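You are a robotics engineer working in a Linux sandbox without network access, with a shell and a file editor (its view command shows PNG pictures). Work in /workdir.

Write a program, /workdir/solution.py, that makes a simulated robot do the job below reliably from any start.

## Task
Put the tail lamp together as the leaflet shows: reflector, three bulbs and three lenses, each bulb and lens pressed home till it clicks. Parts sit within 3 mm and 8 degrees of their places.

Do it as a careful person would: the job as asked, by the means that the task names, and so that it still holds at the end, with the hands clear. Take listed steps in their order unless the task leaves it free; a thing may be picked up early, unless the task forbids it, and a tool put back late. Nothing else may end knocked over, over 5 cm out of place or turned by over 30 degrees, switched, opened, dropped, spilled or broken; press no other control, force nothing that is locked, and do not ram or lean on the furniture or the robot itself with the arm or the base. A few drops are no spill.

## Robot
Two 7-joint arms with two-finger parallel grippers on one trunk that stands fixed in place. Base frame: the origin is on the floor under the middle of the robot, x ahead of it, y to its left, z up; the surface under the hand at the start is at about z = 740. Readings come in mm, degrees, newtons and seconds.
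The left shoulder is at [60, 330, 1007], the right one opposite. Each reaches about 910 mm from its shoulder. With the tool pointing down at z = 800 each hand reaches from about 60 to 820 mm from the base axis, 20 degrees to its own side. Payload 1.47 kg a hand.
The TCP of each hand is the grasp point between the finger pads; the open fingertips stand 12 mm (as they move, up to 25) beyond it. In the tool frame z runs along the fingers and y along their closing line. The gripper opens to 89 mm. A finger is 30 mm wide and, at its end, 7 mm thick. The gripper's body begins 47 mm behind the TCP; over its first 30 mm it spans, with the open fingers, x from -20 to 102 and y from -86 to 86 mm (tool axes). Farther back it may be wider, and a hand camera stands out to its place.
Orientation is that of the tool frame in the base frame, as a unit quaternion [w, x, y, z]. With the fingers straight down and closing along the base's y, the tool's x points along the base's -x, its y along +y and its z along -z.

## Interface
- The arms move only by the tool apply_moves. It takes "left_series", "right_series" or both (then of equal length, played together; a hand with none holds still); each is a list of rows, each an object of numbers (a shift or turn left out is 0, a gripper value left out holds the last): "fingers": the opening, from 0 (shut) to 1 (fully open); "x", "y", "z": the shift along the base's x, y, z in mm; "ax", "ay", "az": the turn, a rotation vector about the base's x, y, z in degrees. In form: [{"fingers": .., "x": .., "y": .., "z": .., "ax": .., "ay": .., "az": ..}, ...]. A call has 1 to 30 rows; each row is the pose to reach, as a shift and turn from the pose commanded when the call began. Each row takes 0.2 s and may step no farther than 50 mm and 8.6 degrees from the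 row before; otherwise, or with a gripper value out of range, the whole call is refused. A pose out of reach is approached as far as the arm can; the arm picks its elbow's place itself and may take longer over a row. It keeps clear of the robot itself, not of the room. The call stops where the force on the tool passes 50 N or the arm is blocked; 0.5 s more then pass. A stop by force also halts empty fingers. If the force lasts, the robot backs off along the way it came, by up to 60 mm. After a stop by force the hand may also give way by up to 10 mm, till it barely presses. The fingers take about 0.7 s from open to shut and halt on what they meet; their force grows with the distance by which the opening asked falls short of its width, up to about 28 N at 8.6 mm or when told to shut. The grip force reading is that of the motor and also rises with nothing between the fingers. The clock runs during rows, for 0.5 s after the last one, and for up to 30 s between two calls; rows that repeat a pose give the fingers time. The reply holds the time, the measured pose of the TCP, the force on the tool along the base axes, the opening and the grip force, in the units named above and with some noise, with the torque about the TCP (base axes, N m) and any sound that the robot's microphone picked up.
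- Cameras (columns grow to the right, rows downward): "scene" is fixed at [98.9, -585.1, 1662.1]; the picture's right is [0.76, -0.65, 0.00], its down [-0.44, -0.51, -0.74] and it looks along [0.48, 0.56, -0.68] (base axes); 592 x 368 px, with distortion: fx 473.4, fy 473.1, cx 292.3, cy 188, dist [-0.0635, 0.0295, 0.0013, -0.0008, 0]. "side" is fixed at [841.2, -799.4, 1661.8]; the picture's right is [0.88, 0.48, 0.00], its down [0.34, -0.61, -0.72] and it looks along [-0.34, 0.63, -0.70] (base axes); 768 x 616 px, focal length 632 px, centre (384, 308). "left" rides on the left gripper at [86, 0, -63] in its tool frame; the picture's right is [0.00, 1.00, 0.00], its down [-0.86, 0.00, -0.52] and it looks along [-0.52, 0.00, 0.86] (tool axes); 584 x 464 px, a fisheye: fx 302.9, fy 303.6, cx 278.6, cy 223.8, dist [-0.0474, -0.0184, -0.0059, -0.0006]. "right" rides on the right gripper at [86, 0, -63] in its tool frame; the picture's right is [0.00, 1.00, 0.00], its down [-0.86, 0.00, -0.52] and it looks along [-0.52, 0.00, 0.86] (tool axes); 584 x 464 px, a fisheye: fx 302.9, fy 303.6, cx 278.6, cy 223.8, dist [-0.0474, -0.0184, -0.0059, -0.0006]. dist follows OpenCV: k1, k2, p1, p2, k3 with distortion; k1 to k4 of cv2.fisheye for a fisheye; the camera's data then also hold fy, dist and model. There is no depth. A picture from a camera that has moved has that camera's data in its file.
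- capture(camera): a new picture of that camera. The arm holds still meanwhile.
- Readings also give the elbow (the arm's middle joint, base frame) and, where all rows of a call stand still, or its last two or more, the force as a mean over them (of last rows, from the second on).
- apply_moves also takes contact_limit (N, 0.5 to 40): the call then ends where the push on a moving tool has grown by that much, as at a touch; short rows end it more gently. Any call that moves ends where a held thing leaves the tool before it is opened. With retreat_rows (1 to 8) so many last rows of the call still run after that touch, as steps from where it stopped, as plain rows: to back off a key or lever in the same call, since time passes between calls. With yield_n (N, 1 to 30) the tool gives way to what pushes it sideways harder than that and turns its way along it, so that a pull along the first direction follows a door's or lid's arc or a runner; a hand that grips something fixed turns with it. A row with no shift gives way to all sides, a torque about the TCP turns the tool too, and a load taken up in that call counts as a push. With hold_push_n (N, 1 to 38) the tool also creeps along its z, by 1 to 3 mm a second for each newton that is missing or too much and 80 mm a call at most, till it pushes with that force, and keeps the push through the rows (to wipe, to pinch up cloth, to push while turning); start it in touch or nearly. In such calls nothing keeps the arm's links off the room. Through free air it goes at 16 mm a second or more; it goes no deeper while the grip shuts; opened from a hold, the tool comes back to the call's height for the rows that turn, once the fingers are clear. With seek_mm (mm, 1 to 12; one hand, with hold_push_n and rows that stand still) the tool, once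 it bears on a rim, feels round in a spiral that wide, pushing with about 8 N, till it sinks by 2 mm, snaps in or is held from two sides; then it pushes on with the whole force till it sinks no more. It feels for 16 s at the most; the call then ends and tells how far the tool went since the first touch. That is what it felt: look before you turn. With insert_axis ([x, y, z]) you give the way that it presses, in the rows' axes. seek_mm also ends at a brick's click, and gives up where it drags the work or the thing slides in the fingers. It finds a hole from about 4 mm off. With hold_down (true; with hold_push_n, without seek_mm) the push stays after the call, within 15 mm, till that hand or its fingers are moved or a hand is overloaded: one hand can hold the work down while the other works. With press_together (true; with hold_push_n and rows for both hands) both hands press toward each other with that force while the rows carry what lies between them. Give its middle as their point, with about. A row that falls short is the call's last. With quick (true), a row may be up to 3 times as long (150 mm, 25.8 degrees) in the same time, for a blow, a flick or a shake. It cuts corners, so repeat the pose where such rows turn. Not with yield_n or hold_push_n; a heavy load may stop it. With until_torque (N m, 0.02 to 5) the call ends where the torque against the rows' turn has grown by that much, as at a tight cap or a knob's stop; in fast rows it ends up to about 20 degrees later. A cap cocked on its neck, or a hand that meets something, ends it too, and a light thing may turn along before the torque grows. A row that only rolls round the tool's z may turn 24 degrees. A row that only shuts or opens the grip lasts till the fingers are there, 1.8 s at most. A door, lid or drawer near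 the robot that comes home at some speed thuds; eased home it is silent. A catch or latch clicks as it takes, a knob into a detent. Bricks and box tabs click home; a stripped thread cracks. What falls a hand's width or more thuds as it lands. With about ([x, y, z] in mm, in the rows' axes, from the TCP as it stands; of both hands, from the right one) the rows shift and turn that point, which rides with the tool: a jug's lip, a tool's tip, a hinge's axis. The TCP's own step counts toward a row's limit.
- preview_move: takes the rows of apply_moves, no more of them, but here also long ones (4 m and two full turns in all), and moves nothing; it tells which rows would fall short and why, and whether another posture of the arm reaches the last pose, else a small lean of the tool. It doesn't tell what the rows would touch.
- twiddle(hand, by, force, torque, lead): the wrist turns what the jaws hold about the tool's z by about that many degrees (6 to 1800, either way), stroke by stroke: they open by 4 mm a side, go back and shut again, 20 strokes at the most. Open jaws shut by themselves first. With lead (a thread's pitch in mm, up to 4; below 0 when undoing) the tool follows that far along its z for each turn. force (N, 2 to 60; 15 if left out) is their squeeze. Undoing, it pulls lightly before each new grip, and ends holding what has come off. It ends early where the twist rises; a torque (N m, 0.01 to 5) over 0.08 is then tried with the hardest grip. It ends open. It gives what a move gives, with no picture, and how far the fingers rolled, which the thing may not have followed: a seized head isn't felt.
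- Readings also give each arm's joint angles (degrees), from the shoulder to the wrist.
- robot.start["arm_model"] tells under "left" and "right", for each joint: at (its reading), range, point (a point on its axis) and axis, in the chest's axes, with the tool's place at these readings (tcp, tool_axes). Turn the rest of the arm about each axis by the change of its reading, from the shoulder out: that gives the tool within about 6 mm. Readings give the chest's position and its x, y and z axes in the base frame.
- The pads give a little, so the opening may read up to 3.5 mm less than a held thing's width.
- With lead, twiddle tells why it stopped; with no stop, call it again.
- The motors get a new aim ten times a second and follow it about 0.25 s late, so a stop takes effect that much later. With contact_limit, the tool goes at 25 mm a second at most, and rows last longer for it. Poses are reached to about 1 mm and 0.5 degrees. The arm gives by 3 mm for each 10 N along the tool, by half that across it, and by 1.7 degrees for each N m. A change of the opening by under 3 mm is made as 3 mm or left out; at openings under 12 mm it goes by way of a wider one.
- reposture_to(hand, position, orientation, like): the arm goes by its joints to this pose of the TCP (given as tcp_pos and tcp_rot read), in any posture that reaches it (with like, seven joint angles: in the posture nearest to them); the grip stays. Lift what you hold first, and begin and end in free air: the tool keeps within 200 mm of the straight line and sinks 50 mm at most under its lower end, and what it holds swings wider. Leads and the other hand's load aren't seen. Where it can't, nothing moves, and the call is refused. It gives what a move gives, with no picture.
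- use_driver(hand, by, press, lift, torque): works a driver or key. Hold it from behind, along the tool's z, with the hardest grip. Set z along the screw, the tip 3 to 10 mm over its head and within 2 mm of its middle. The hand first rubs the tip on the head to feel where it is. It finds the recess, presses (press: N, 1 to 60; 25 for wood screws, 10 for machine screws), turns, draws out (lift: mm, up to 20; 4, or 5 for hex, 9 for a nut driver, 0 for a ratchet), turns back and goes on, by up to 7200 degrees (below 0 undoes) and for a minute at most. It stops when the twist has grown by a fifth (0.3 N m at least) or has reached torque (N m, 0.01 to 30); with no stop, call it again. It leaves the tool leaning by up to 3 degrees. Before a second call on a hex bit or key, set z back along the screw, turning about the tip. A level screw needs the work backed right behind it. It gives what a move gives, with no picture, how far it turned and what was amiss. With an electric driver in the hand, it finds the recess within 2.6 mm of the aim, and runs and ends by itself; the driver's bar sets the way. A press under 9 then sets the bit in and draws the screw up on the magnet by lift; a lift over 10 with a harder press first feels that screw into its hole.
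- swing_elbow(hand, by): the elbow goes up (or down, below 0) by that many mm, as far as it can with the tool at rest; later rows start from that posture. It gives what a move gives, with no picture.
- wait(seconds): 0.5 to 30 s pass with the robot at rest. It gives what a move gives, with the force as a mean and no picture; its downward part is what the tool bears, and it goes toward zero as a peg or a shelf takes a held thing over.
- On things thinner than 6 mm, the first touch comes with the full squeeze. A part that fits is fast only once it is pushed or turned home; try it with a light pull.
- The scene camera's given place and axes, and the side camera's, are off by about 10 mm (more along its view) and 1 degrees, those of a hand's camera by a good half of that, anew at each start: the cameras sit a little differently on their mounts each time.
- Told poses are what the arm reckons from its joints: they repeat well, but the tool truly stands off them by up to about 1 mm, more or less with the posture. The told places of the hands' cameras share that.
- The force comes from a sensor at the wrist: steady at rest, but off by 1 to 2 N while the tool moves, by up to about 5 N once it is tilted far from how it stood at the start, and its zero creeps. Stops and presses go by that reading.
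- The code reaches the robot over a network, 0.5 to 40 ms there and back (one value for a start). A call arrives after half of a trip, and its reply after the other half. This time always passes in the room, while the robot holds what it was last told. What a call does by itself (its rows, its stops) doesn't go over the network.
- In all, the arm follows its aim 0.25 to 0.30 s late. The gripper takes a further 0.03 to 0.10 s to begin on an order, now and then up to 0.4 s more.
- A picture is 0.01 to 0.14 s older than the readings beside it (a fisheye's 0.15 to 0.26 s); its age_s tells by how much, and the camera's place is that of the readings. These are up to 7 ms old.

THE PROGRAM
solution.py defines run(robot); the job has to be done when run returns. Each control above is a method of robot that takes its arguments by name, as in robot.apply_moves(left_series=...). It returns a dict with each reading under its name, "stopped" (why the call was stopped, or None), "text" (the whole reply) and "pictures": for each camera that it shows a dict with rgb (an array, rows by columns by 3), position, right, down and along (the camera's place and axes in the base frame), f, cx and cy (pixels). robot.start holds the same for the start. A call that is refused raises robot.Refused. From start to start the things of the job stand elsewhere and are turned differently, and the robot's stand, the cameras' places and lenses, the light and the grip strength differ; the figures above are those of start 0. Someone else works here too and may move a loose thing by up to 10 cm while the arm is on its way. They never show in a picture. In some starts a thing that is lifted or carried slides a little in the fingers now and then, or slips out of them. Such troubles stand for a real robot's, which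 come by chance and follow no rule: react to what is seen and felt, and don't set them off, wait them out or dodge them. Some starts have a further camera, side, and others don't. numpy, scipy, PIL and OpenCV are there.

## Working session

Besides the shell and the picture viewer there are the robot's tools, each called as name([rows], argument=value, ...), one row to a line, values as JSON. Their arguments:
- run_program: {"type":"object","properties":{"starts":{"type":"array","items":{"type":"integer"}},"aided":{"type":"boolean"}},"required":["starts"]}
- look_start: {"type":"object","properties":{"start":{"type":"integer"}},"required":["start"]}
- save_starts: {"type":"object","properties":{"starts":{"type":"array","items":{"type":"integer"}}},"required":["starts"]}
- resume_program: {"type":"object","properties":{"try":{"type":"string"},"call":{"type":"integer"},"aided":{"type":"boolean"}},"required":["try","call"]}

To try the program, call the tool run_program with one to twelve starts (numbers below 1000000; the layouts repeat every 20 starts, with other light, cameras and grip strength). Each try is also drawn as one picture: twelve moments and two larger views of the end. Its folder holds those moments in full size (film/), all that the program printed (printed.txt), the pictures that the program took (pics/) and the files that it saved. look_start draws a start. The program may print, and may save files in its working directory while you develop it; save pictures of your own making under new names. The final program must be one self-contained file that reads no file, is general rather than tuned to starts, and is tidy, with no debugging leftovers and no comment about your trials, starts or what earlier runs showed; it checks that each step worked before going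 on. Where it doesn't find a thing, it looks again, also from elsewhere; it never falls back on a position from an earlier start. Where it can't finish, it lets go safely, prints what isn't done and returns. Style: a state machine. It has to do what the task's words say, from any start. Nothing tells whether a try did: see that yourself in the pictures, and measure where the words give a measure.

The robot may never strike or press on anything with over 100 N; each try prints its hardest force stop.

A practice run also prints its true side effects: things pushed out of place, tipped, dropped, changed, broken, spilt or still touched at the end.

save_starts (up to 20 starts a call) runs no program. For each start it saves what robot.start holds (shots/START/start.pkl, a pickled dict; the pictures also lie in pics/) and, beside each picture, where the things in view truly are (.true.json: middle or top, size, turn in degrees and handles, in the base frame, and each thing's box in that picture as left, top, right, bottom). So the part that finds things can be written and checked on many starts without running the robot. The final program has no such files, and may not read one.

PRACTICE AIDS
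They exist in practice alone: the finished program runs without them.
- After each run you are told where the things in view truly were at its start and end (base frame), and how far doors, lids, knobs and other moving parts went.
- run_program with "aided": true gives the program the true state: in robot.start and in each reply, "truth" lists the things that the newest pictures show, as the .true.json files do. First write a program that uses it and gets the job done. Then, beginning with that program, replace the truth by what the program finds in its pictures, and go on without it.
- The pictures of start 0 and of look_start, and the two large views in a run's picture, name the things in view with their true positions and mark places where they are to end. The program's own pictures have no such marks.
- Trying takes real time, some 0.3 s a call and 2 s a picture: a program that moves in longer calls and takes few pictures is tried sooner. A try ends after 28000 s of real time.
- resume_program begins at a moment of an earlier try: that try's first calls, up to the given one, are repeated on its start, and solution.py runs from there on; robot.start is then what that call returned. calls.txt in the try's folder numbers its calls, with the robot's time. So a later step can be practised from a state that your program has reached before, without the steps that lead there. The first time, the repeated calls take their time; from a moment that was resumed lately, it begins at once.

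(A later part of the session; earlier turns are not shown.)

```bash
cd /workdir; cat src/d_parts.py; cat dev/lib.py
```

```text
# ---------------------------------------------------------------- the loose things

@dataclass(eq=False)
class Kind:
    """A sort of thing: a rectangle of these half sizes, grown by a radius that changes with height."""
    name: str
    profile: tuple          # (height, radius) from the foot up
    stain: object           # the View method in whose image it stands out
    depth: float            # by about how much
    half: tuple = (0.0, 0.0)
    grip: float = 0.0       # height of the pads' lowest corner above the foot
    entry: float = 0.0      # height of the foot where it comes to its guide on the lamp
    home: float = 0.0       # height of the foot when it is home
    push: float = 0.0       # the hardest push that it is given; none if it only rests in its place
    blade: float = 0.0      # length of a bulb's blade

    def __post_init__(self):
        self.height, self.radius = np.max(self.profile, 0)
        self.waist = [height for height, radius in self.profile if radius == self.radius]
        self.width = 2 * (self.half[1] + self.radius)
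        self.boxy = self.half[0] > 0
        self.sure = 0.4 if self.width > 45 else 0.56
        self.keyed = self.boxy or self.blade > 0
        round_it = ring(np.zeros(3), 1, 32)[0]
        core = np.sign(round_it.round(6)) * [*self.half, 0]
        self.surface = np.vstack([core + radius * round_it + height * UP for height, radius in self.profile])


REFLECTOR = Kind("reflector", ((0, 13), (8, 18.5), (16, 22)), View.brightness, 0.3, grip=5, entry=56, home=46)
STOP_BULB = Kind("stop bulb", ((9, 7.8), (12.5, 9.6), (16, 10), (28.5, 10), (31.2, 9.5), (33.5, 8.1), (35.4, 5.9), (37, 1.5)),
                 View.white, 0.4, grip=17, entry=56, home=47, push=24, blade=15)
INDICATOR_BULB = Kind("indicator bulb", ((9, 5.6), (12.3, 7.1), (16, 7.4), (25, 7.4), (27, 7), (28.7, 5.9), (30, 4.3), (31, 1.2)),
                      View.amber, 0.3, grip=12, entry=56, home=47, push=24, blade=9)
TAIL_LENS = Kind("tail lens", ((0, 4), (50, 4)), View.red, 0.45, (39, 23), grip=18, entry=44.5, home=40, push=36)
INDICATOR_LENS = Kind("indicator lens", ((0, 25), (42, 25), (48, 19), (50, 3)),
                      View.amber, 0.6, grip=18, entry=45.5, home=40, push=32)
HOLDER = Kind("bulb holder", ((0, 0), (16, 0)), View.wood, 0.2, (85, 25))
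LEAFLET_HALF_WIDTH = 210.0


@dataclass(eq=False)
class Part:
    """A thing of a kind: the middle of its underside and its axes, x along a box or a blade.

    The yaw of a bulb that lies on its side is the way that its blade points.
    """
    kind: Kind
    foot: np.ndarray
    axes: np.ndarray

    @property
    def yaw(self):
        return bearing(-self.axes[:, 2]) if self.lying else bearing(self.axes[:, 1]) - 90

    @property
    def lying(self):
        return self.axes[2, 2] < 0.7

    @property
    def middle(self):
        return self.foot + self.axes[:, 2] * self.kind.height / 2

    def place(self, points):
        return points @ self.axes.T + self.foot

    def surface(self):
        return self.place(np.vstack([self.kind.surface, np.zeros(3)]))

    def block(self):
        kind = self.kind
        half = (kind.height / 2 - kind.radius + 1, 0) if self.lying else kind.half
        return Block(self.middle, self.surface()[:, 2].max(), half, kind.radius, self.yaw)

    def seen_from(self, position, axes):
        return Part(self.kind, (self.foot - position) @ axes, axes.T @ self.axes)

    def carried_by(self, position, axes):
        return Part(self.kind, axes @ self.foot + position, axes @ self.axes)

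    def on(self, bench):
        """A part given in the bench's frame, in the base frame."""
        return self.carried_by(bench[:3], frame(bench[3]))

    def shifted(self, motion):
        """Moved by a shift and by a turn about its middle."""
        axes = Rotation.from_rotvec(motion[3:], degrees=True).as_matrix() @ self.axes
        return Part(self.kind, self.middle + motion[:3] - axes[:, 2] * self.kind.height / 2, axes)

    def turned(self, angle):
        return self.shifted(np.r_[0, 0, 0, angle * UP])

    def moved_to(self, spot):
        """As it stands or lies, on another spot of the table."""
        return self.shifted(np.r_[spot - self.middle, 0, 0, 0]).resting_at(spot[2])

    def all_round(self, step):
        return [self.turned(angle) for angle in range(0, 360, step)]

    def resting_at(self, height):
        return Part(self.kind, self.foot + (height - self.surface()[:, 2].min()) * UP, self.axes)

    def table_motions(self):
        """The shifts and turns by which it can move on the table, as far as they show."""
        return np.diag([20.0, 20, 0, 0, 0, 20])[[0, 1, 5] if self.kind.boxy or self.lying else [0, 1]]


def lying_bulb(kind, point, yaw):
    """A bulb on its side, with the middle of its glass over a point of the table."""
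    axes = frame(yaw, 90)
    return Part(kind, point + kind.radius * UP - axes[:, 2] * (kind.profile[0][0] + kind.height) / 2, axes)


def regrasp(poses, part, goal):
    """The tool poses at which a part, held from these poses, has come to a goal."""
    axes = goal.axes @ part.axes.T @ tool_axes(poses)
    yaws = poses[..., 3] + wrap(bearing(axes[..., 1]) - 90 - poses[..., 3])
    result = np.stack([0 * yaws] * 3 + [yaws, np.degrees(np.arctan2(-axes[..., 2, 0], -axes[..., 2, 2]))], -1)
    foot = (part.foot - poses[..., None, :3]) @ tool_axes(poses)
    result[..., :3] = goal.foot - from_tool(result, foot)[..., 0, :]
    return result


def outline(view, part, count):
    """Points all round a part's outline in a picture, their pixels and the outward normals there."""
    surface = part.place(part.kind.surface)
    pixels = view.project(surface)
    hull = cv2.convexHull(pixels.astype(np.float32), returnPoints=False)[:, 0]
    hull = np.append(hull, hull[0])
    run = np.r_[0, np.cumsum(np.linalg.norm(np.diff(pixels[hull], axis=0), axis=1))]
    steps = (np.arange(count) + np.array([[0.3], [0.5], [0.7]])) * run[-1] / count
    before, points, after = np.stack([np.interp(steps, run, axis) for axis in surface[hull].T], -1)
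    normals = unit(view.project(after) - view.project(before))[:, ::-1] * [1, -1]
    return points, view.project(points), normals


def shown(view, points, obstacles):
    """Which of these points a picture shows."""
    return view.sees(points) & in_sight(view.eye, points + 0.5 * UP, obstacles)


def edges_round(view, part, obstacles, reach, shaded):
    """The edges near a part's outline: its points, pixels and normals, their offsets, which are in view, which are found."""
    kind = part.kind
    points, pixels, normals = outline(view, part, 64)
    if kind is REFLECTOR or shaded and kind is STOP_BULB:
        offset, slope = find_edges(view.brightness(), pixels, normals, reach, 0)
    else:
        offset, slope = find_edges(kind.stain(view), pixels, normals, reach, 1)
    nearer, change = find_edges(view.colours, pixels + offset[:, None] * normals, normals, 1.5, 0)
    seen = shown(view, points, obstacles)
    return points, pixels, normals, offset + nearer * (change > 0), seen, seen & (slope > min(0.03, kind.depth / 10))


def fit_outline(views, part, obstacles, motions, reaches=(7, 4, 2.5, 2), shaded=False):
    """Move a part by these motions (rows, scaled to what is likely) till it fits the pictures' edges.

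    Returns the part and the share of its visible outline that lies on an edge.
    """
    total, share = np.zeros(len(motions)), 0.0
    for reach in reaches:
        slopes, misses, hits = [np.zeros((0, len(motions)))], [[]], [[]]
        for view in views:
            points, pixels, normals, offset, seen, found = edges_round(view, part, obstacles, reach, shaded)
            own = (points - part.foot) @ part.axes
            moved = [dot(view.project(part.shifted(0.01 * m).place(own)) - pixels, normals) * 100 for m in motions]
            slopes.append(np.transpose(moved)[found])
            misses.append(offset[found])
            hits.append((found & (np.abs(offset) < 1.5))[seen])
        slopes, misses, hits = map(np.concatenate, (slopes, misses, hits))
        share = hits.sum() / max(len(hits), 16)
        step, scale = np.zeros(len(motions)), reach / 2
        for _ in range(6):
            weights = 0.5 / (1 + ((misses - slopes @ step) / scale) ** 2)
            step = np.linalg.solve(slopes.T * weights @ slopes + np.eye(len(step)), slopes.T * weights @ misses - total)
            scale = max(0.6 * scale, 0.5)
        total += step
        part = part.shifted(step @ motions)
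    return part, share


def fit_slide(view, part):
    """A held part where a picture clearly shows that it has slid to between the pads, or else as it is.

    A bulb is too small to show its distance, so it is taken to hang as low as before.
    """
    sight = unit(part.middle - view.eye)
    ways = np.array([[*level(bearing(view.axes[:, 1]) - 90), 0, 0, 0], [*UP, 0, 0, 0]])[:1 if part.kind.blade else 2]
    fits = [(0.25, part)]
    for way, step in itertools.product(ways, range(-12, 13, 3)):
        seen, share = fit_outline([view], part.shifted(step * way), [], 6 * ways, (5, 3, 2, 2), True)
        slide = seen.foot - part.foot
        if np.linalg.norm(np.cross(slide, sight)) < 1.6:
            fits.append((share, part))
        elif slide[2] < 1.5:
            fits.append((share - 0.2 - 0.01 * np.linalg.norm(slide), seen))
    return max(fits, key=lambda fit: fit[0])[1]


def fullness(views, part):
    """How strongly a part's inside has the colour of its kind; about 1 if it is there."""
    values = []
    for view in views:
        _, pixels, normals = outline(view, part, 32)
        inner = pixels.mean(0) + (pixels - pixels.mean(0)) * np.array([0.3, 0.7])[:, None, None]
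        image, seen = part.kind.stain(view), sample(view.open, inner, cv2.INTER_NEAREST) > 0
        if seen.any():
            around = np.percentile(sample(image, pixels + 4 * normals), 30)
            values.append(np.percentile(sample(image, inner)[seen], 65) - around)
    return np.median(values) / part.kind.depth if values else 0.0


def is_missing(view, part, obstacles):
    """Whether a picture shows the place of a lens from close by, but not its colour."""
    points = part.place(grid([-12, 12], [-12, 12], [10, 25, 40]))
    clear = shown(view, points, obstacles) & in_sight(points, view.eye + 0 * points, obstacles)
    return np.linalg.norm(part.middle - view.eye) < 300 and clear.mean() > 0.8 and fullness([view], part) < 0.2


CELL = 2.0
PLAN_X, PLAN_Y = np.arange(-220, 320, CELL), np.arange(-440, 440, CELL)


def plan_points(bench, height):
    return from_bench(bench, np.stack(np.broadcast_arrays(PLAN_X[:, None], PLAN_Y, height), -1))


def plan_image(views, points, stain):
    """The pictures laid on a level plane and merged; those from nearer count more."""
    total, weights = np.zeros((2, *points.shape[:2]), np.float32)
    for view in views:
        pixels = view.project(points)
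        weight = sample(view.open, pixels, cv2.INTER_NEAREST) * (200 / np.linalg.norm(points - view.eye, axis=-1)) ** 4
        total += weight * sample(stain(view), pixels)
        weights += weight
    return total / (weights + 0.02)


def matches(plan, half, radius, yaws, hollow=False):
    """How much a shape, or only its rim, stands out of a plan: the best score and its yaw in each cell."""
    span = np.arange(-1, 1.001, 1 / np.ceil((np.hypot(*half) + radius + 12) / CELL))
    offsets = grid(span, span).reshape(len(span), -1, 2) * CELL * (len(span) // 2)
    scores = []
    for yaw in yaws:
        outside = Block(np.zeros(3), 1e3, half, radius, yaw).distance(np.dstack([offsets, 0 * offsets[..., 0]]))
        inner = (outside < 0.5) & (outside > (-2.5 if hollow else -1e3))
        outer = (outside > 3) & (outside < 11)
        scores.append(cv2.filter2D(plan, -1, (inner / inner.sum() - outer / outer.sum()).astype(np.float32)))
    return np.max(scores, 0), np.asarray(yaws)[np.argmax(scores, 0)]


def find_leaflet(views, bench):
    """The leaflet that leans behind the lamp, from the line where its paper meets the table."""
    points = plan_points(bench, 0.0)
    steps = [np.gradient(cv2.GaussianBlur(plan_image(views, points, stain), (0, 0), 1), axis=0) / size
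             for stain, size in ((View.brightness, 0.05), (View.warmth, 0.008))]
    edge = np.clip(np.minimum(*steps), 0, 1) * (PLAN_X > 70)[:, None]
    score, yaws = matches(edge, (1.5, LEAFLET_HALF_WIDTH), 0, np.arange(-36, 37, 1.0))
    best = np.unravel_index(score.argmax(), score.shape)
    return [Slope(points[best], bench[3] + yaws[best], LEAFLET_HALF_WIDTH + 10)] if score[best] > 0.25 else []


def best_views(views, part, obstacles, count):
    middle = part.middle[None]
    views = [view for view in views if shown(view, middle, obstacles)[0]]
    return sorted(views, key=lambda view: np.linalg.norm(view.eye - middle))[:count]


def confirm(views, part, obstacles):
    """A part fitted to the pictures, with a mark of how sure it is that it is there."""
    views = best_views(views, part, obstacles, 6)
    part, share = fit_outline(views, part, obstacles, part.table_motions())
    return part, share * (1 if part.kind is REFLECTOR else np.clip(fullness(views, part) / 0.6, 0, 1))


def likely_places(views, bench, kind, heights, half, count, obstacles):
    """Points of the free table, and yaws, where a kind's colour shows in this shape at all these heights."""
    hollow = kind is REFLECTOR
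    stain = View.glint if hollow else lambda view: np.clip(kind.stain(view), 0, 1.5 * kind.depth)
    plan = np.min([plan_image(views, plan_points(bench, height), stain) for height in heights], 0)
    points = plan_points(bench, 0.0)
    room = distance_to(obstacles[1:], points + 8 * UP)
    size = int((kind.width + 16) / CELL) | 1
    plan = cv2.morphologyEx(plan, cv2.MORPH_TOPHAT, np.ones((size, size), np.uint8)) * (room > 0)
    score, yaws = matches(plan, half, kind.radius, np.arange(0, 180, 7.5 if half[0] else 180), hollow)
    cells = peaks(score * (room > min(kind.width / 2 - 4, 7)), 9, count)
    return [(points[cell], bench[3] + yaws[cell]) for cell in map(tuple, cells)]


def find_parts(views, bench, kind, count, obstacles):
    """Up to so many things of a kind on the free table; a bulb may have fallen over."""
    guesses = [Part(kind, point, frame(yaw))
               for point, yaw in likely_places(views, bench, kind, kind.waist, kind.half, count + 3, obstacles)]
    if kind.blade:
        places = likely_places(views, bench, kind, [kind.radius], (4, 0), count + 2, obstacles)
        guesses += [lying_bulb(kind, point, yaw + turn) for point, yaw in places for turn in range(0, 360, 45)]
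    found = [confirm(views, guess, obstacles) for guess in guesses]
    NOTE_FOUND(found)
    parts = []
    for part, mark in sorted(((part, mark - 0.12 * part.lying) for part, mark in found), key=lambda entry: -entry[1]):
        taken = obstacles[1:] + [other.block() for other in parts]
        room = distance_to(taken, np.r_[part.middle[:2], bench[2] + 8])
        if mark > kind.sure and room > min(kind.width / 2 - 3, 6):
            parts.append(part)
    return parts[:count]
import glob,pickle,json,sys,time
for f in sorted(glob.glob('/workdir/src/*.py')): exec(compile(open(f).read(),f,'exec'))
FOUND=[]
def NOTE(*a): print('  #',*a)
def NOTE_FOUND(f): FOUND.append(f)
def start_view(d,h):
    q=d[h+'_tcp_rot']
    return View(d['pictures'][h],np.array(d[h+'_tcp_pos']),Rotation.from_quat([*q[1:],q[0]]).as_matrix(),d[h+'_width'],np.zeros(6))
def sheet(out,ims,cols,names=None):
    ims=[np.ascontiguousarray(np.clip(i if i.ndim==3 else np.dstack([i]*3),0,255).astype(np.uint8)[:,:,::-1]) for i in ims]
    if names:
        for i,n in zip(ims,names): cv2.putText(i,str(n),(3,14),0,0.5,(0,255,255),1)
    H=max(i.shape[0] for i in ims);W=max(i.shape[1] for i in ims)
    ims=[cv2.copyMakeBorder(i,0,H-i.shape[0],0,W-i.shape[1],0) for i in ims]
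    while len(ims)%cols: ims.append(ims[0]*0)
    cv2.imwrite(out,np.vstack([np.hstack(ims[i:i+cols]) for i in range(0,len(ims),cols)]))
def load(run):
    r=pickle.load(open(glob.glob(f'/workdir/runs/{run}*/record.pkl')[0] if '*' in run else f'/workdir/runs/{run}/record.pkl','rb')); V=[]
    for i,d in enumerate(r['views']):
        v=View(dict(d['picture'],rgb=cv2.imdecode(d['png'],1)),d['position'],d['axes'],d['opening'],d['mount'],r['benches'][d['side']])
        v.side,v.tag,v.truth,v.pose,v.number,v.load,v.picture=d['side'],d['tag'],d['truth'],d['pose'],i,d['load'],d['picture']; V.append(v)
    return V,r['benches']
def true_bench(s):
    s%=20
    if s in(3,13): return np.array([523.2,452.5,740,45])
    return np.array([690,{4:0,7:0,15:0,9:100}.get(s,50),740,0.])
np.set_printoptions(suppress=True,precision=2,linewidth=200)
SURVEYS=[r[14:] for r in sorted(glob.glob('/workdir/runs/011_*'))]+['012_start0','012_start1','012_start2','010_start0','010_start8','010_start13','009_start4']
def survey(run):
    V,B=load(run); s=int(run.split('start')[1]); T={}
    for v in V[:20]:
        for t in v.truth or []: T[(t['name'],tuple(t['centre']))]=t
    V=V[:next((i for i,v in enumerate(V) if 'approach' in v.tag),len(V))]; V=[v for v in V if 'calibrate' in v.tag or 'survey' in v.tag]
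    for v in V: v.open=v.unhidden()
    return V,B['left'],list(T.values()),s
NAMES={REFLECTOR:'reflector bowl',STOP_BULB:'stop lamp bulb',TAIL_LENS:'tail lamp lens',INDICATOR_BULB:'indicator bulb',INDICATOR_LENS:'indicator lens',HOLDER:'bulb holder'}
KINDS={n:k for k,n in NAMES.items()}
def true_part(t): k=KINDS[t['name']]; return Part(k,np.array([*t['centre'][:2],740.]),frame(t['yaw']))
def crop(v,p,size=240,edges=True,img=None,pad=1.35):
    pts,px,n=outline(v,p,64); c=(px.min(0)+px.max(0))/2; r=max((px.max(0)-px.min(0)).max()/2*pad,14); k=size/(2*r)
    M=np.array([[k,0,size/2-k*c[0]],[0,k,size/2-k*c[1]]]); im=cv2.warpAffine(v.rgb if img is None else np.dstack([np.clip(img,0,255).astype(np.uint8)]*3),M,(size,size),flags=cv2.INTER_CUBIC)
    off,sl=find_edges(p.kind.stain(v),px,n,4,p.kind is not REFLECTOR)
    for q,e,s in zip(px,px+off[:,None]*n,sl):
        cv2.circle(im,tuple((M@[*q,1]).round().astype(int).tolist()),1,(0,255,0),-1)
        if edges and s>p.kind.depth/10: cv2.circle(im,tuple((M@[*e,1]).round().astype(int).tolist()),1,(0,120,255),-1)
    return im
OUT='/workdir/pics/v1.png'
def inspections(runs):
    """(run, kind, true part, views) for each inspection."""
    R=[]
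    for run in runs:
        V,B=load(run); group=[]
        for i,v in enumerate(V):
            if 'inspect' in v.tag: group.append(v); continue
            if group:
                T=[t for w in V[i-len(group):i+1] for t in w.truth or [] if t['name'] in('stop lamp bulb','indicator bulb') and t['centre'][2]<770]
                if T and 'approach' in v.tag:
                    t=min(T,key=lambda t:np.linalg.norm(v.position[:2]-t['centre'][:2])); p=true_part(t); p.foot[2]=group[0].bench[2]
                    R.append((run,p.kind,p,group))
                group=[]
    return R
class Rb: pass
def offline_job(run, upto=None):
    """An Assembly that knows what the run's first survey showed."""
    V,B=load(run); s=int(run.split('start')[1])%20
    r=Rb(); r.start=pickle.load(open(f'/workdir/shots/{s}/start.pkl','rb')); j=Assembly(r)
    for h in j.hands:
        h.bench=B[h.side]; m=[v for v in V if v.side==h.side]
        if m: h.mount=m[0].mount
    j.workers=[h for h in j.hands if h.bench is not None]; j.bench=j.workers[0].bench
    for h,o in zip(j.hands,j.hands[::-1]): h.bounds=work_bounds(j.bench)+[Block(o.resting_place(j.bench),2000,radius=60)]
    S=survey(run)[0]; j.fixtures=find_leaflet(S,j.bench)
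    L=pickle.load(open('/workdir/dev/layouts.pkl','rb'))[s]
    j.parts=[true_part(t) for t in L if t['name'] in KINDS and t['name']!='bulb holder']+[Part(HOLDER,from_bench(true_bench(s),np.array([[-105,-170,0.]]))[0],frame(j.bench[3]+90))]
    return j,V
def to_bench(bench, points): return (points - bench[:3]) @ frame(bench[3])
```

```bash
cd /workdir; cat src/f_hand.py; cat dev/overlay.py
```

```text
# ---------------------------------------------------------------- the arms

UPPER_ARM, FOREARM = 297.7, 351.2


class Trouble(Exception):
    """A step did not go as planned."""


class Hand:
    """One arm: its readings, what it can reach, and how it moves."""

    def __init__(self, robot, side):
        self.robot, self.side = robot, side
        self.sign = 1 if side == "left" else -1
        start = robot.start
        shoulder = start["arm_model"][side]["point"][0]
        self.shoulder = np.array(start["chest position"]) + shoulder @ np.array(start["chest axes"])
        self.mount = np.zeros(6)
        self.bench = self.load = None
        self.bounds, self.mishaps = [], []
        self.parked = False
        self.clicks = 0
        self.picture = start["pictures"][side]
        twist = 180 + self.sign * start[side + "_joint angles"][6]
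        self.pose = np.array([0, 0, 0, twist + bearing(start[side + "_tcp_pos"] - self.shoulder), 0])
        self.read(start)
        self.wish, self.aim, self.aim_axes = self.pose, self.pose, self.axes

    def read(self, reply):
        value = lambda name: np.array(reply[f"{self.side}_{name}"], float)
        self.position, self.force, self.opening = value("tcp_pos"), value("force"), float(value("width"))
        self.joints = value("joint angles")
        self.axes = Rotation.from_quat(np.roll(value("tcp_rot"), -1)).as_matrix()
        yaw = self.pose[3] + wrap(bearing(self.axes[:, 1]) - 90 - self.pose[3])
        self.pose = np.array([*self.position, yaw, np.degrees(np.arctan2(-self.axes[2, 0], -self.axes[2, 2]))])
        self.stopped = reply.get("stopped")
        self.clicks += "snap" in str(reply.get("heard"))

    def view(self):
        """A picture, taken once the arm has come to rest."""
        self.read(self.robot.wait(seconds=0.5))
        self.picture = self.robot.capture(camera=self.side)["pictures"][self.side]
        return View(self.picture, self.position, self.axes, self.opening, self.mount, self.bench)

    def posture(self, poses):
        """With the elbow straight up: the wrist's distance, its forward bend, the tool's twist, the joints."""
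        tool = tool_axes(poses)
        along = tool[..., 2]
        forearm = flange = poses[..., :3] - 247 * along - self.shoulder
        outward = 0
        for _ in range(7):
            outward = unit(0.5 * outward + unit(forearm - along * dot(forearm, along)[..., None]))
            wrist = flange - 76 * outward
            stretch = np.linalg.norm(wrist, axis=-1)
            slope, heading = np.degrees(np.arcsin(wrist[..., 2] / stretch)), bearing(wrist)
            rise = slope - triangle_angle(stretch, FOREARM, UPPER_ARM) - 12.75
            forearm_axes = frame(heading, rise)
            forearm = forearm_axes[..., 0]
        lean = 79.85 - slope - triangle_angle(stretch, UPPER_ARM, FOREARM)
        ahead, aside, above = (dot(along, forearm_axes[..., k]) for k in range(3))
        twist = np.degrees(np.arctan2(-dot(outward, tool[..., 1]), -dot(outward, tool[..., 0])))
        twist = poses[..., 3] - heading + wrap(twist - poses[..., 3] + heading)
        joints = np.stack([-self.sign * heading, lean, 0 * lean, 90 - rise - lean,
                           -self.sign * np.degrees(np.arctan2(aside, -above)), np.degrees(np.arccos(ahead)),
                           self.sign * (twist - 180)], -1)
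        return stretch, np.degrees(np.arcsin(-above)), twist, joints

    def forward(self, joints):
        """The tool's positions and axes at these rows of joint angles."""
        model = self.robot.start["arm_model"][self.side]
        positions, axes = np.array(model["tcp"]), np.array(model["tool_axes"]).T
        for k in range(6, -1, -1):
            turn = Rotation.from_rotvec(np.outer(joints[:, k] - model["at"][k], model["axis"][k]), degrees=True)
            positions, axes = turn.apply(positions - model["point"][k]) + model["point"][k], turn.as_matrix() @ axes
        return positions - model["point"][0] + self.shoulder, axes

    def ease(self, poses):
        """How far these poses are from the arm's limits, in mm or half degrees; below 0 is beyond them."""
        stretch, bend, twist, _ = self.posture(poses)
        return np.minimum.reduce([638 - stretch, stretch - 240, 2 * (bend - 12), 2 * (166 - np.abs(twist - 180))])

    def dislike(self, poses):
        """How much these poses are like ones at which something has gone wrong."""
        cost = np.zeros(len(poses))
        for pose in self.mishaps:
            cost += 8 * np.exp(-((poses - pose) ** 2 @ [1 / 40 ** 2, 1 / 40 ** 2, 0, 1 / 25 ** 2, 1 / 12 ** 2]))
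        return cost

    def resting_place(self, bench):
        """Where the hand waits: drawn back and to its own side."""
        away = bearing(bench[:3] - self.shoulder) + (22 if self.sign > 0 else -45)
        twist = 35 if self.posture(self.pose)[2] < 180 else 325
        return np.r_[(self.shoulder + 340 * level(away))[:2], bench[2] + 210, away + twist, 0]

    def unwound(self, poses):
        """The same poses, with the yaws counted so that the last joint stays in its range."""
        poses = poses.copy()
        poses[..., 3] -= 360 * np.floor(self.posture(poses)[2] / 360)
        return poses

    def raised(self, pose, lift):
        """The way straight up from a pose; it bends toward the shoulder where the arm is too short."""
        poses = np.vstack([pose, line(pose, pose + [0, 0, lift, 0, 0], 20.0)])
        for _ in range(4):
            excess = np.maximum(self.posture(poses)[0] - 638, 0)
            poses[1:, :3] -= excess[1:, None] * level(bearing(pose[:3] - self.shoulder))
        return poses

    def shape(self):
        points = hand_shape(self.opening)
        return points if self.load is None else np.vstack([points, self.load.surface()])

    def hold(self, part):
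        self.load = part.seen_from(self.position, self.axes)

    def held(self):
        return self.load.carried_by(self.position, self.axes)

    def pose_for(self, goal):
        """The pose that brings the held part to a goal."""
        return regrasp(self.aim, self.load.carried_by(self.aim[:3], tool_axes(self.aim)), goal)

    def take_in(self, reply, aim, may_touch=False):
        """Note the reply to a move and the pose from which the next rows will count."""
        self.parked = False
        self.pose = aim
        self.read(reply)
        self.aim = self.pose if self.stopped else aim
        self.aim_axes = self.axes if self.stopped and may_touch else tool_axes(self.aim)
        if self.load is not None and self.opening < 0.6 * self.load.kind.width:
            name, self.load = self.load.kind.name, None
            raise Trouble(f"the {name} slipped out of the fingers")
        if self.stopped and not may_touch:
            raise Trouble(f"the {self.side} hand was stopped on its way")

    def follow(self, path, **options):
        """Go through these poses, one a row, and come to rest at the last."""
        path, self.wish = np.vstack([line(self.aim, path[0], 45.0), path[1:], path[-1]]), path[-1]
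        for piece in np.array_split(path, -(-len(path) // 30)):
            turns = Rotation.from_matrix(tool_axes(piece) @ self.aim_axes.T).as_rotvec(degrees=True)
            rows = [dict(zip(("x", "y", "z", "ax", "ay", "az"), row))
                    for row in np.c_[piece[:, :3] - self.aim[:3], turns].tolist()]
            self.take_in(self.robot.apply_moves(**{self.side + "_series": rows}, **options), piece[-1], bool(options))
            if self.stopped:
                return

    def move(self, goal, step=15.0):
        """A straight move through free air, made up once for the play in the joints."""
        self.follow(line(self.aim, goal, step))
        miss = goal[:3] - self.position
        if np.linalg.norm(miss) > 8:
            raise Trouble(f"the {self.side} hand doesn't get there")
        if np.linalg.norm(miss[:2]) > 1:
            self.nudge(0.7 * miss)

    def sink(self, depth, limit, step):
        """Go straight down, slowly, till the hand touches something; returns whether it did."""
        self.follow(line(self.aim, self.aim - [0, 0, depth, 0, 0], step), contact_limit=limit)
        return bool(self.stopped)

    def nudge(self, shift, twist=0.0):
        """A small step of the aim, also in touch; the twist is about the upright through the held part."""
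        arm = self.position - self.held().foot if twist else np.zeros(3)
        self.follow(np.tile(self.aim + [*(shift + frame(twist) @ arm - arm), twist, 0], (2, 1)))

    def rise(self, lift):
        self.follow(self.raised(self.pose, lift)[1:])

    def relax(self):
        """Stop pushing: aim at where the hand is."""
        self.follow(line(self.aim, self.pose, 8.0))

    def swing_to(self, goal):
        """Go by the joints to a pose in free air, with the elbow straight up; in stages where the arm won't at once."""
        self.wish = goal
        poses, joints = np.linspace(self.pose, goal, 4), np.linspace(self.joints, self.posture(goal)[3], 4)
        positions, axes = self.forward(joints)
        poses[:3, :3], axes[3] = positions[:3], tool_axes(goal)

        def go_to(stage):
            orientation = np.roll(Rotation.from_matrix(axes[stage]).as_quat(), 1)
            self.take_in(self.robot.reposture_to(hand=self.side, position=poses[stage, :3].tolist(),
                                                 orientation=orientation.tolist(), like=joints[stage].tolist()), poses[stage])

        try:
            go_to(3)
        except self.robot.Refused:
            for stage in (1, 2, 3):
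                go_to(stage)

    def travel(self, goal, obstacles):
        """Up, across and down to a pose, no higher than the obstacles ask for."""
        shape, routes, self.wish = self.shape(), [], goal
        obstacles = obstacles + [Block(goal, TABLE_Z + 35, (3000, 3000))]
        for height in min(self.pose[2], goal[2]) + np.arange(0, 300, 20):
            up, down = (self.raised(pose, max(0, height - pose[2])) for pose in (self.pose, goal))
            first = self.joints + self.posture(up[-1])[3] - self.posture(self.pose)[3]
            positions, axes = self.forward(np.linspace(first, self.posture(down[-1])[3], 25))
            clearance = distance_to(obstacles, shape @ np.swapaxes(axes, 1, 2) + positions[:, None]).min()
            routes.append((min(clearance, 25), up, down[::-1]))
            if clearance > 25:
                break
        clearance, up, down = max(routes, key=lambda route: route[0])
        if clearance < 5:
            raise Trouble(f"the {self.side} hand has no free way")
        if up[-1, 2] > up[0, 2] + 1:
            self.follow(up[1:])
        self.swing_to(down[0])
        if down[0, 2] > goal[2] + 1:
            self.follow(down[1:])

    def open_to(self, width):
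        rows = [{"fingers": float(np.clip(width / FULL_OPENING, 0, 1))}]
        self.read(self.robot.apply_moves(**{self.side + "_series": rows}))

    def viewpoints(self, target, spots, obstacles, elevations, distances, margin):
        """The poses, clear of the obstacles, from which the camera sees these spots round a target.

        Each comes with its bearing, elevation, distance and the tool's yaw off that bearing.
        """
        sights = grid(np.arange(0, 360, 12), elevations, distances, (-24, 0, 24), np.arange(-40, 41, 10))
        eyes = target - sights[:, 2:3] * frame(sights[:, 0], -sights[:, 1])[..., 0]
        poses = np.c_[eyes, sights[:, 0] + sights[:, 3], sights[:, 4]]
        poses[:, :3] -= tool_axes(poses) @ CAMERA_AT
        poses = self.unwound(poses)
        own = View(self.picture, np.zeros(3), np.eye(3), FULL_OPENING, self.mount)
        good = (self.ease(poses) > 4) & own.sees((spots - poses[:, None, :3]) @ tool_axes(poses)).all(1)
        good[good] = in_sight(eyes[good, None], spots, obstacles).all(1)
        good[good] = distance_to(obstacles + self.bounds, from_tool(poses[good], hand_shape(FULL_OPENING))).min(1) > margin
        return poses[good], sights[good, :4]


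def line(start, goal, step):
    """The poses after start up to goal, at most this many mm and 7 degrees apart."""
    change = goal - start
    count = int(np.ceil(max(np.linalg.norm(change[:3]) / step, np.linalg.norm(change[3:]) / 7, 1)))
    return start + np.arange(1, count + 1)[:, None] / count * change


# ======== development overlay ========
import pickle, sys, time
np.set_printoptions(suppress=True, linewidth=200, precision=2)
RECORD = []
_view = Hand.view
def _rec_view(self):
    v = _view(self)
    f = sys._getframe(1); names = []
    while f and len(names) < 4: names.append(f.f_code.co_name); f = f.f_back
    RECORD.append(dict(side=self.side, picture={k: x for k, x in self.picture.items() if k != 'rgb'}, png=cv2.imencode('.png', v.rgb)[1],
                       position=v.position, axes=v.axes, opening=v.opening, mount=self.mount, tag='/'.join(names), pose=self.pose.copy(),
                       truth=self.robot.truth, load=None if self.load is None else (self.load.kind.name, self.load.foot.copy(), self.load.axes.copy())))
    v.number = len(RECORD) - 1
    return v
Hand.view = _rec_view
class Proxy:
    def __init__(s, r): s.r = r; s.start = r.start; s.Refused = r.Refused; s.truth = r.start.get('truth'); s.n = s.n0 = 0; s.t0 = time.time(); s.log = open('log.txt', 'w')
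    def __getattr__(s, name):
        def call(**kw):
            if s.n - s.n0 > 1500 or time.time() - s.t0 > 3000: raise SystemError('development cap')
            rep = getattr(s.r, name)(**kw); s.n += 1
            if name == 'capture':
                s.truth = rep.get('truth'); print(s.n, 'capture', len(RECORD), file=s.log); return rep
            side = s.side = kw.get('hand') or ('left' if 'left_series' in kw else 'right' if 'right_series' in kw else getattr(s, '__dict__').get('side', 'left'))
            f = sys._getframe(1); names = []
            while f and len(names) < 5: names.append(f.f_code.co_name); f = f.f_back
            extra = [l for l in rep['text'].split('\n') if not l.startswith(('left', 'right', 'chest', 'clock')) and 'changed by as much' not in l]
            g = lambda k: np.array(rep[side + '_' + k])
            print(s.n, rep['clock'], '/'.join(n for n in names if n not in ('send', 'run', 'follow', '_rec_view', '<module>', 'advance', '_adv')), side[0], g('tcp_pos'), 'F', g('force'), 'M', g('moment'), 'w', g('width'), 'j', g('joint angles').round().astype(int), extra or '', file=s.log, flush=True)
            return rep
        return call
def NOTE(*a):
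    print('   #', *[np.round(x, 2) if isinstance(x, (float, np.ndarray)) else x for x in a], file=PROXY.log, flush=True)
def TRUE_YAW(part):
    T = [t for v in RECORD for t in v['truth'] or [] if 'bulb' in t['name'] and np.linalg.norm(part.foot[:2] - t['centre'][:2]) < 6]
    return wrap(part.yaw - T[-1]['yaw'], 180) if T else None
def NOTE_FOUND(found): pass
import io, os
G = globals()
class P(pickle.Pickler):
    def persistent_id(s, o):
        if isinstance(o, Proxy): return 'PROXY'
        if isinstance(o, np.ndarray) and o.ndim == 3 and o.dtype == np.uint8: return 'BLANK'
        if isinstance(o, (type, Kind)):
            for k, v in G.items():
                if v is o: return k
class U(pickle.Unpickler):
    def persistent_load(s, k): return G[k]
BLANK = np.zeros((464, 584, 3), np.uint8)
STATES = {}
_advance = Assembly.advance
def _adv(self, state):
    if self.fixtures is not None:
        b = io.BytesIO(); P(b).dump(self); STATES.setdefault(PROXY.n, (state.__name__, b.getvalue()))
    print('>>', state.__name__, PROXY.n, file=PROXY.log)
    setbacks = self.setbacks
    return _advance(self, state)
Assembly.advance = _adv
def run(robot):
    global PROXY
    PROXY = p = Proxy(robot); t = time.time(); job = None
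    try:
        if robot.start['clock'] > 0:
            name, call = open('/workdir/dev/resume.txt').read().split()[:2]
            old = pickle.load(open(f'/workdir/runs/{name}/record.pkl', 'rb')); state, data = old['states'][int(call)]
            p.start = {**old['start'], **robot.start, 'arm_model': old['start']['arm_model']}; p.n = int(call); p.n0 = p.n
            job = U(io.BytesIO(data)).load(); state = getattr(job, state)
            state = G.get('ON_RESUME', lambda job, state: state)(job, state)
            while state is not None: state = job.advance(state)
        else:
            job = Assembly(p); job.run()
    finally:
        pickle.dump(dict(views=RECORD, benches={h.side: h.bench for h in job.hands}, states=STATES,
                         start={k: v for k, v in p.start.items() if k != 'pictures'}), open('record.pkl', 'wb'))
        print('calls', p.n, 'views', len(RECORD), 'real', round(time.time() - t))
```

```bash
cd /workdir; ls runs/*/record.pkl | sed 's#runs/##; s#/record.pkl##' | awk -F_ '{c[$1]++} END{for(k in c) printf "%s:%d ", k, c[k]; print ""}' | tr ' ' '\n' | sort | tr '\n' ' '; echo; cat src/g_plan.py | head -150; grep -n "lamp_blocks" -A12 src/c_lamp.py | head -40
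```

```text
 008:2 009:2 010:10 011:8 012:3 013:12 018:4 019:12 020:4 021:1 022:8 023:8 024:1 025:8 026:8 027:12 029:2 030:1 031:1 032:12 033:6 035:4 036:8 037:4 039:1 040:1 041:1 043:1 044:1 045:1 049:4 050:6 
# ---------------------------------------------------------------- choosing a grasp

FINGER_ROOMS = (12.0, 7.0)
HOVER = 30.0
PAD_OVER_TABLE = 1.5


@dataclass
class Grips:
    """Tool poses at which the pads close on this width of a part, and how unwelcome each is."""
    poses: np.ndarray
    width: float
    costs: np.ndarray


@dataclass
class Transfer:
    """How a hand takes a part to a goal: a step's place on the lamp or, with no step, one on the table."""
    hand: Hand
    part: Part
    goal: Part
    pick: np.ndarray
    place: np.ndarray
    width: float
    opening: float
    merit: float
    step: tuple = None


def pad_poses(points, yaws, pitches, across, width):
    """Poses with the pads' lowest corner as high as these points, which lie so far across the pads."""
    slant = np.sin(np.radians(pitches))
    poses = np.c_[points + np.outer(PAD_HALF_WIDTH * np.abs(slant) - across * slant, UP), yaws, pitches]
    axes = tool_axes(poses)
    poses[:, :3] -= across[:, None] * axes[..., 0] + tip_reach(width) * axes[..., 2]
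    return poses


def pitch_costs(pitches):
    return 0.15 * np.abs(pitches) + 0.002 * pitches ** 2


def upright_grips(part):
    """Grips of a standing part, as low as its place on the lamp allows."""
    kind = part.kind
    turns, pitches, aside = grid(np.arange(0, 360, 180 if kind.boxy else 7.5), np.arange(-40, 41, 5), (0, -7, 7)).T
    across = np.clip(pitches / 3 + aside, -9, 9)
    poses = pad_poses(part.foot + kind.grip * UP, part.yaw + turns, pitches, across, kind.width)
    return [Grips(poses, kind.width, pitch_costs(pitches) + 0.4 * np.abs(aside))]


def righting_grips(bulb):
    """Grips of a lying bulb that lean toward its blade, so that the hand can turn it upright and put it in its socket.

    The pads leave so much of it bare above the foot; the less they then hold of its straight glass, the worse.
    """
    kind = bulb.kind
    pitches, bare = grid([30, 35, 40, 45, -45, -50, -55, -60, -65, -70], [3.5, kind.grip - 0.8]).T
    slant = np.radians(np.abs(pitches))
    held = max(kind.waist) - bare - 2 * PAD_HALF_WIDTH * np.cos(slant) + (kind.radius - PAD_OVER_TABLE) / np.tan(slant)
    points = bulb.place(np.outer(bare + PAD_HALF_WIDTH * np.cos(slant), UP))
    points[:, 2] = bulb.surface()[:, 2].min() + PAD_OVER_TABLE
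    poses = pad_poses(points, bulb.yaw + 180 * (pitches < 0), pitches, 0 * pitches, kind.width)
    return [Grips(poses, kind.width, 2.5 * np.maximum(5 - held, 0))]


def lifting_grips(bulb):
    """Grips of a lying bulb, across it, by its ends or in between, that only serve to lay it elsewhere."""
    kind, grips = bulb.kind, []
    point = np.r_[bulb.place(0.56 * kind.height * UP)[:2], bulb.surface()[:, 2].min() + PAD_OVER_TABLE]
    for askew in range(0, 91, 15):
        turns = np.unique(np.array([askew, -askew, 180 + askew, 180 - askew]) % 360)
        turns, pitches, across = grid(turns, np.arange(-40, 41, 10), (-11, -6, 0, 6, 11)).T
        poses = pad_poses(point, bulb.yaw + turns, pitches, across, kind.width)
        slant = np.sin(np.radians(pitches))
        deep = PAD_HALF_WIDTH * np.abs(slant) - across * slant < kind.radius - 4
        width = kind.width + (kind.height + 3 - kind.width) * min(1.0, 1.2 * np.sin(np.radians(askew)))
        costs = pitch_costs(pitches) + 0.3 * np.abs(across) + np.interp(askew, [0, 15, 45, 60, 90], [0, 1, 25, 25, 10])
        grips.append(Grips(poses[deep], width, costs[deep]))
    return grips


def grip_merits(hand, poses, opening, part, support, others):
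    """Room and ease of these poses round a part; minus infinity where one won't do."""
    ease = np.minimum(hand.ease(poses), hand.ease(poses + [0, 0, HOVER, 0, 0]))
    merits = np.full(len(poses), -np.inf)
    pads, body = (from_tool(poses[ease > 0], piece) for piece in hand_pieces(opening))
    others = others + hand.bounds
    near = [obstacle for obstacle in others if obstacle.distance(part.middle) < 110]
    room = np.minimum(distance_to(near, pads).min(1), distance_to(support + others + [part.block()], body).min(1) - 2)
    fits = (room > 1.5) & (distance_to(support[1:], pads).min(1) > 1)
    merits[ease > 0] = np.where(fits, 1.5 * np.minimum(room, 8) + 0.3 * np.minimum(ease[ease > 0], 24), -np.inf)
    return merits - hand.dislike(poses)


def best_transfer(hand, part, grips, goals, lamp, others):
    """The best way for a hand to take a part by one of these grips to one of these goals, or None.

    The lamp's obstacles begin with the table; the pads may come close to the others only at a goal on the lamp.
    """
    on_table = lamp[:1], lamp[1:] + others
    at_goal = (lamp, others) if goals[0].foot[2] > TABLE_Z + BOARD_TOP else on_table
    best = None
    for room, grip in itertools.product(FINGER_ROOMS, grips):
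        if best and best.merit > 4 and room < FINGER_ROOMS[0]:
            break
        opening, picks = grip.width + room, hand.unwound(grip.poses)
        costs = grip.costs + FINGER_ROOMS[0] - room
        at_pick = grip_merits(hand, picks, opening, part, *on_table)
        keep = np.argsort(costs - at_pick)[:np.isfinite(at_pick).sum()]
        if len(goals) > 4:
            keep = keep[np.unique(picks[keep, 4], return_index=True)[1]]
        for goal in goals if len(keep) else []:
            places = hand.unwound(regrasp(picks[keep], part, goal))
            at_place = grip_merits(hand, places, opening, goal, *at_goal)
            merits = np.minimum(at_pick[keep], at_place) + 0.2 * (at_pick[keep] + at_place) - costs[keep]
            merits -= 0.004 * np.abs(picks[keep, 3] - places[:, 3])
            k = merits.argmax()
            if merits[k] > (best.merit if best else -np.inf):
                best = Transfer(hand, part, goal, picks[keep[k]], places[k], grip.width, opening, merits[k])
    return best


def merit_of(transfer):
    return transfer.merit if transfer else -100.0


def free_spots(bench, part, obstacles, count):
    """Roomy points of the table for a part, well apart, in the bench's frame; for a fallen bulb, nearer to the robot."""
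    spots = grid(np.arange(-110, 101, 10), np.arange(-280, 311, 10), [0])
    room = distance_to(obstacles[1:], from_bench(bench, spots) + 8 * UP) - np.hypot(*part.kind.half) - part.kind.radius
    remoteness = 0.02 * np.abs(spots[:, 1]) + (0.3 * spots[:, 0] if part.lying else 0.15 * np.abs(spots[:, 0] + 30))
    scores = np.where(room > 12, np.minimum(room, 60) - remoteness, -np.inf)
    chosen = []
    while len(chosen) < count and np.isfinite(scores).any():
        chosen.append(spots[scores.argmax()])
        scores[np.linalg.norm(spots - chosen[-1], axis=1) < 70] = -np.inf
    return chosen
36:def lamp_blocks(bench):
37-    """The table and the base as obstacles."""
38-    shapes = [(0, 0, (3000, 3000), 0), (0, BOARD_TOP, np.divide(BOARD_SIZE, 2), 0), (0, DECK_TOP, (24, 40), 0),
39-              (0, SEAT_TOP, (7, 100), 0), (0, SOCKET_TOP - 0.5, (0, 0), 11)]
40-    shapes += [(y, top, (0, 0), radius) for y in SOCKET_Y[::2] for top, radius in ((DECK_TOP, 28), (SOCKET_TOP - 0.5, 8))]
41-    return [Block(from_bench(bench, np.array([[0, y, 0]]))[0], bench[2] + top, half, radius, bench[3])
42-            for y, top, half, radius in shapes]
43-
44-
45-def work_bounds(bench):
46-    """What lies beyond the place of work isn't looked at, so the hands don't work there."""
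47-    shapes = [(300, side * y, top, (550, 300)) for side in (1, -1) for y, top in ((730, 110), (790, 600))]
48-    return [Block(from_bench(bench, np.array([[x, y, 0]]))[0], bench[2] + top, half, 0, bench[3])
--
67:    exposed = in_sight(view.eye, from_bench(bench, LAMP_PATCHES[0]) + UP, lamp_blocks(bench))
68-    for step, count in ((3.0, round(reach / 3)), (1.0, 3), (0.4, 2)):
69-        shifts = np.arange(-count, count + 1) * step
70-        poses = bench + grid(shifts, shifts, [0], np.arange(-2, 3) * step * 0.7)
71-        likeness = lamp_likeness(view, poses, exposed)
72-        bench = poses[likeness.argmax()]
73-    return bench, likeness.max()
74-
75-
76-def spot_lamp(view):
77-    """Search a whole picture for the base, starting from bright spots that may be sockets."""
78-    cell = 3.0
79-    offsets = np.arange(-540, 540, cell)
```

```bash
cd /workdir; cut -c1-230 runs/050_start174/log.txt | sed -n '/>> inspect 87/,/^106 /p'
```

```text
>> inspect 87
88 145.3 go_to/swing_to/travel/inspect l [602.9 272.3 838.2] F [-0.2 -0.1  0.3] M [ 0.05 -0.02  0.02] w 88.7 j [-7 41  1 83 31 83 42] 
89 146.7 travel/inspect l [603.1 272.3 778.2] F [-0.1  0.   0.6] M [ 0.04 -0.03  0.02] w 88.7 j [-7 47  1 83 31 78 39] 
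90 147.7 view/sight/inspect l [603.1 272.5 778.6] F [0.1 0.  0.5] M [0.04 0.   0.  ] w 88.7 j [-7 47  1 83 31 78 39] 
91 capture 23
   # sight stop bulb [0.11 0.63 0.  ] 0.0 0.98
92 149.2 travel/inspect l [603.  272.7 838.4] F [ 0.  -0.2  0.5] M [ 0.06 -0.02  0.  ] w 88.7 j [-7 41  1 83 31 83 42] 
93 150.7 go_to/swing_to/travel/inspect l [602.8 272.3 837.9] F [-0.4  0.   0.1] M [ 0.01 -0.03  0.04] w 88.7 j [ -6  22   0 117  58  49  59] 
94 152.0 travel/inspect l [603.1 273.1 778.1] F [-0.5  0.  -0.4] M [-0.02 -0.05  0.04] w 88.7 j [ -6  30   1 115  62  44  53] 
95 153.1 view/sight/inspect l [602.9 272.5 778.3] F [-0.1 -0.3  0.1] M [0.05 0.   0.02] w 88.7 j [ -6  30   1 116  62  44  52] 
96 capture 24
   # sight stop bulb [-0.22  0.43  0.  ] 0.0 0.97
97 154.6 travel/inspect l [602.9 272.5 838.2] F [ 0.  -0.3  0. ] M [0.04 0.   0.01] w 88.7 j [ -6  22   0 117  57  48  60] 
98 156.8 go_to/swing_to/travel/inspect l [603.6 271.8 838. ] F [ 0.1 -0.4  0.6] M [ 0.06 -0.03 -0.03] w 88.7 j [ -2  59   1  50  15 108  23] 
99 158.2 travel/inspect l [603.7 272.6 778. ] F [ 0.2 -0.2  0.4] M [ 0.03 -0.01 -0.01] w 88.7 j [ -1  64   1  52  14 102  22] 
100 159.2 view/sight/inspect l [603.7 272.7 778.1] F [ 0.  -0.3  0.5] M [ 0.05 -0.04 -0.02] w 88.7 j [ -1  64   1  52  14 102  22] 
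101 capture 25
   # sight stop bulb [0.12 0.39 0.  ] 0.0 0.97
102 160.7 travel/inspect l [604.  272.4 830.6] F [ 0.1 -0.3  0.5] M [ 0.05 -0.02 -0.03] w 88.7 j [ -2  60   1  50  14 107  23] 
103 162.2 go_to/swing_to/travel/inspect l [601.2 273.4 830.8] F [0.1 0.1 0.2] M [-0.02  0.    0.01] w 88.7 j [  9  49   0  67  -7  93 -13] 
104 163.5 travel/inspect l [605.  271.4 794.7] F [-10.    3.4  44.7] M [-2.38  1.03 -0.43] w 89.6 j [  7  52   1  67  -6  89 -16] 
105 164.6 view/sight/inspect l [605.2 270.9 794.5] F [-9.8  2.4 43.3] M [-2.24  0.93 -0.4 ] w 89.6 j [  7  52   1  67  -6  89 -16] 
106 capture 26
```

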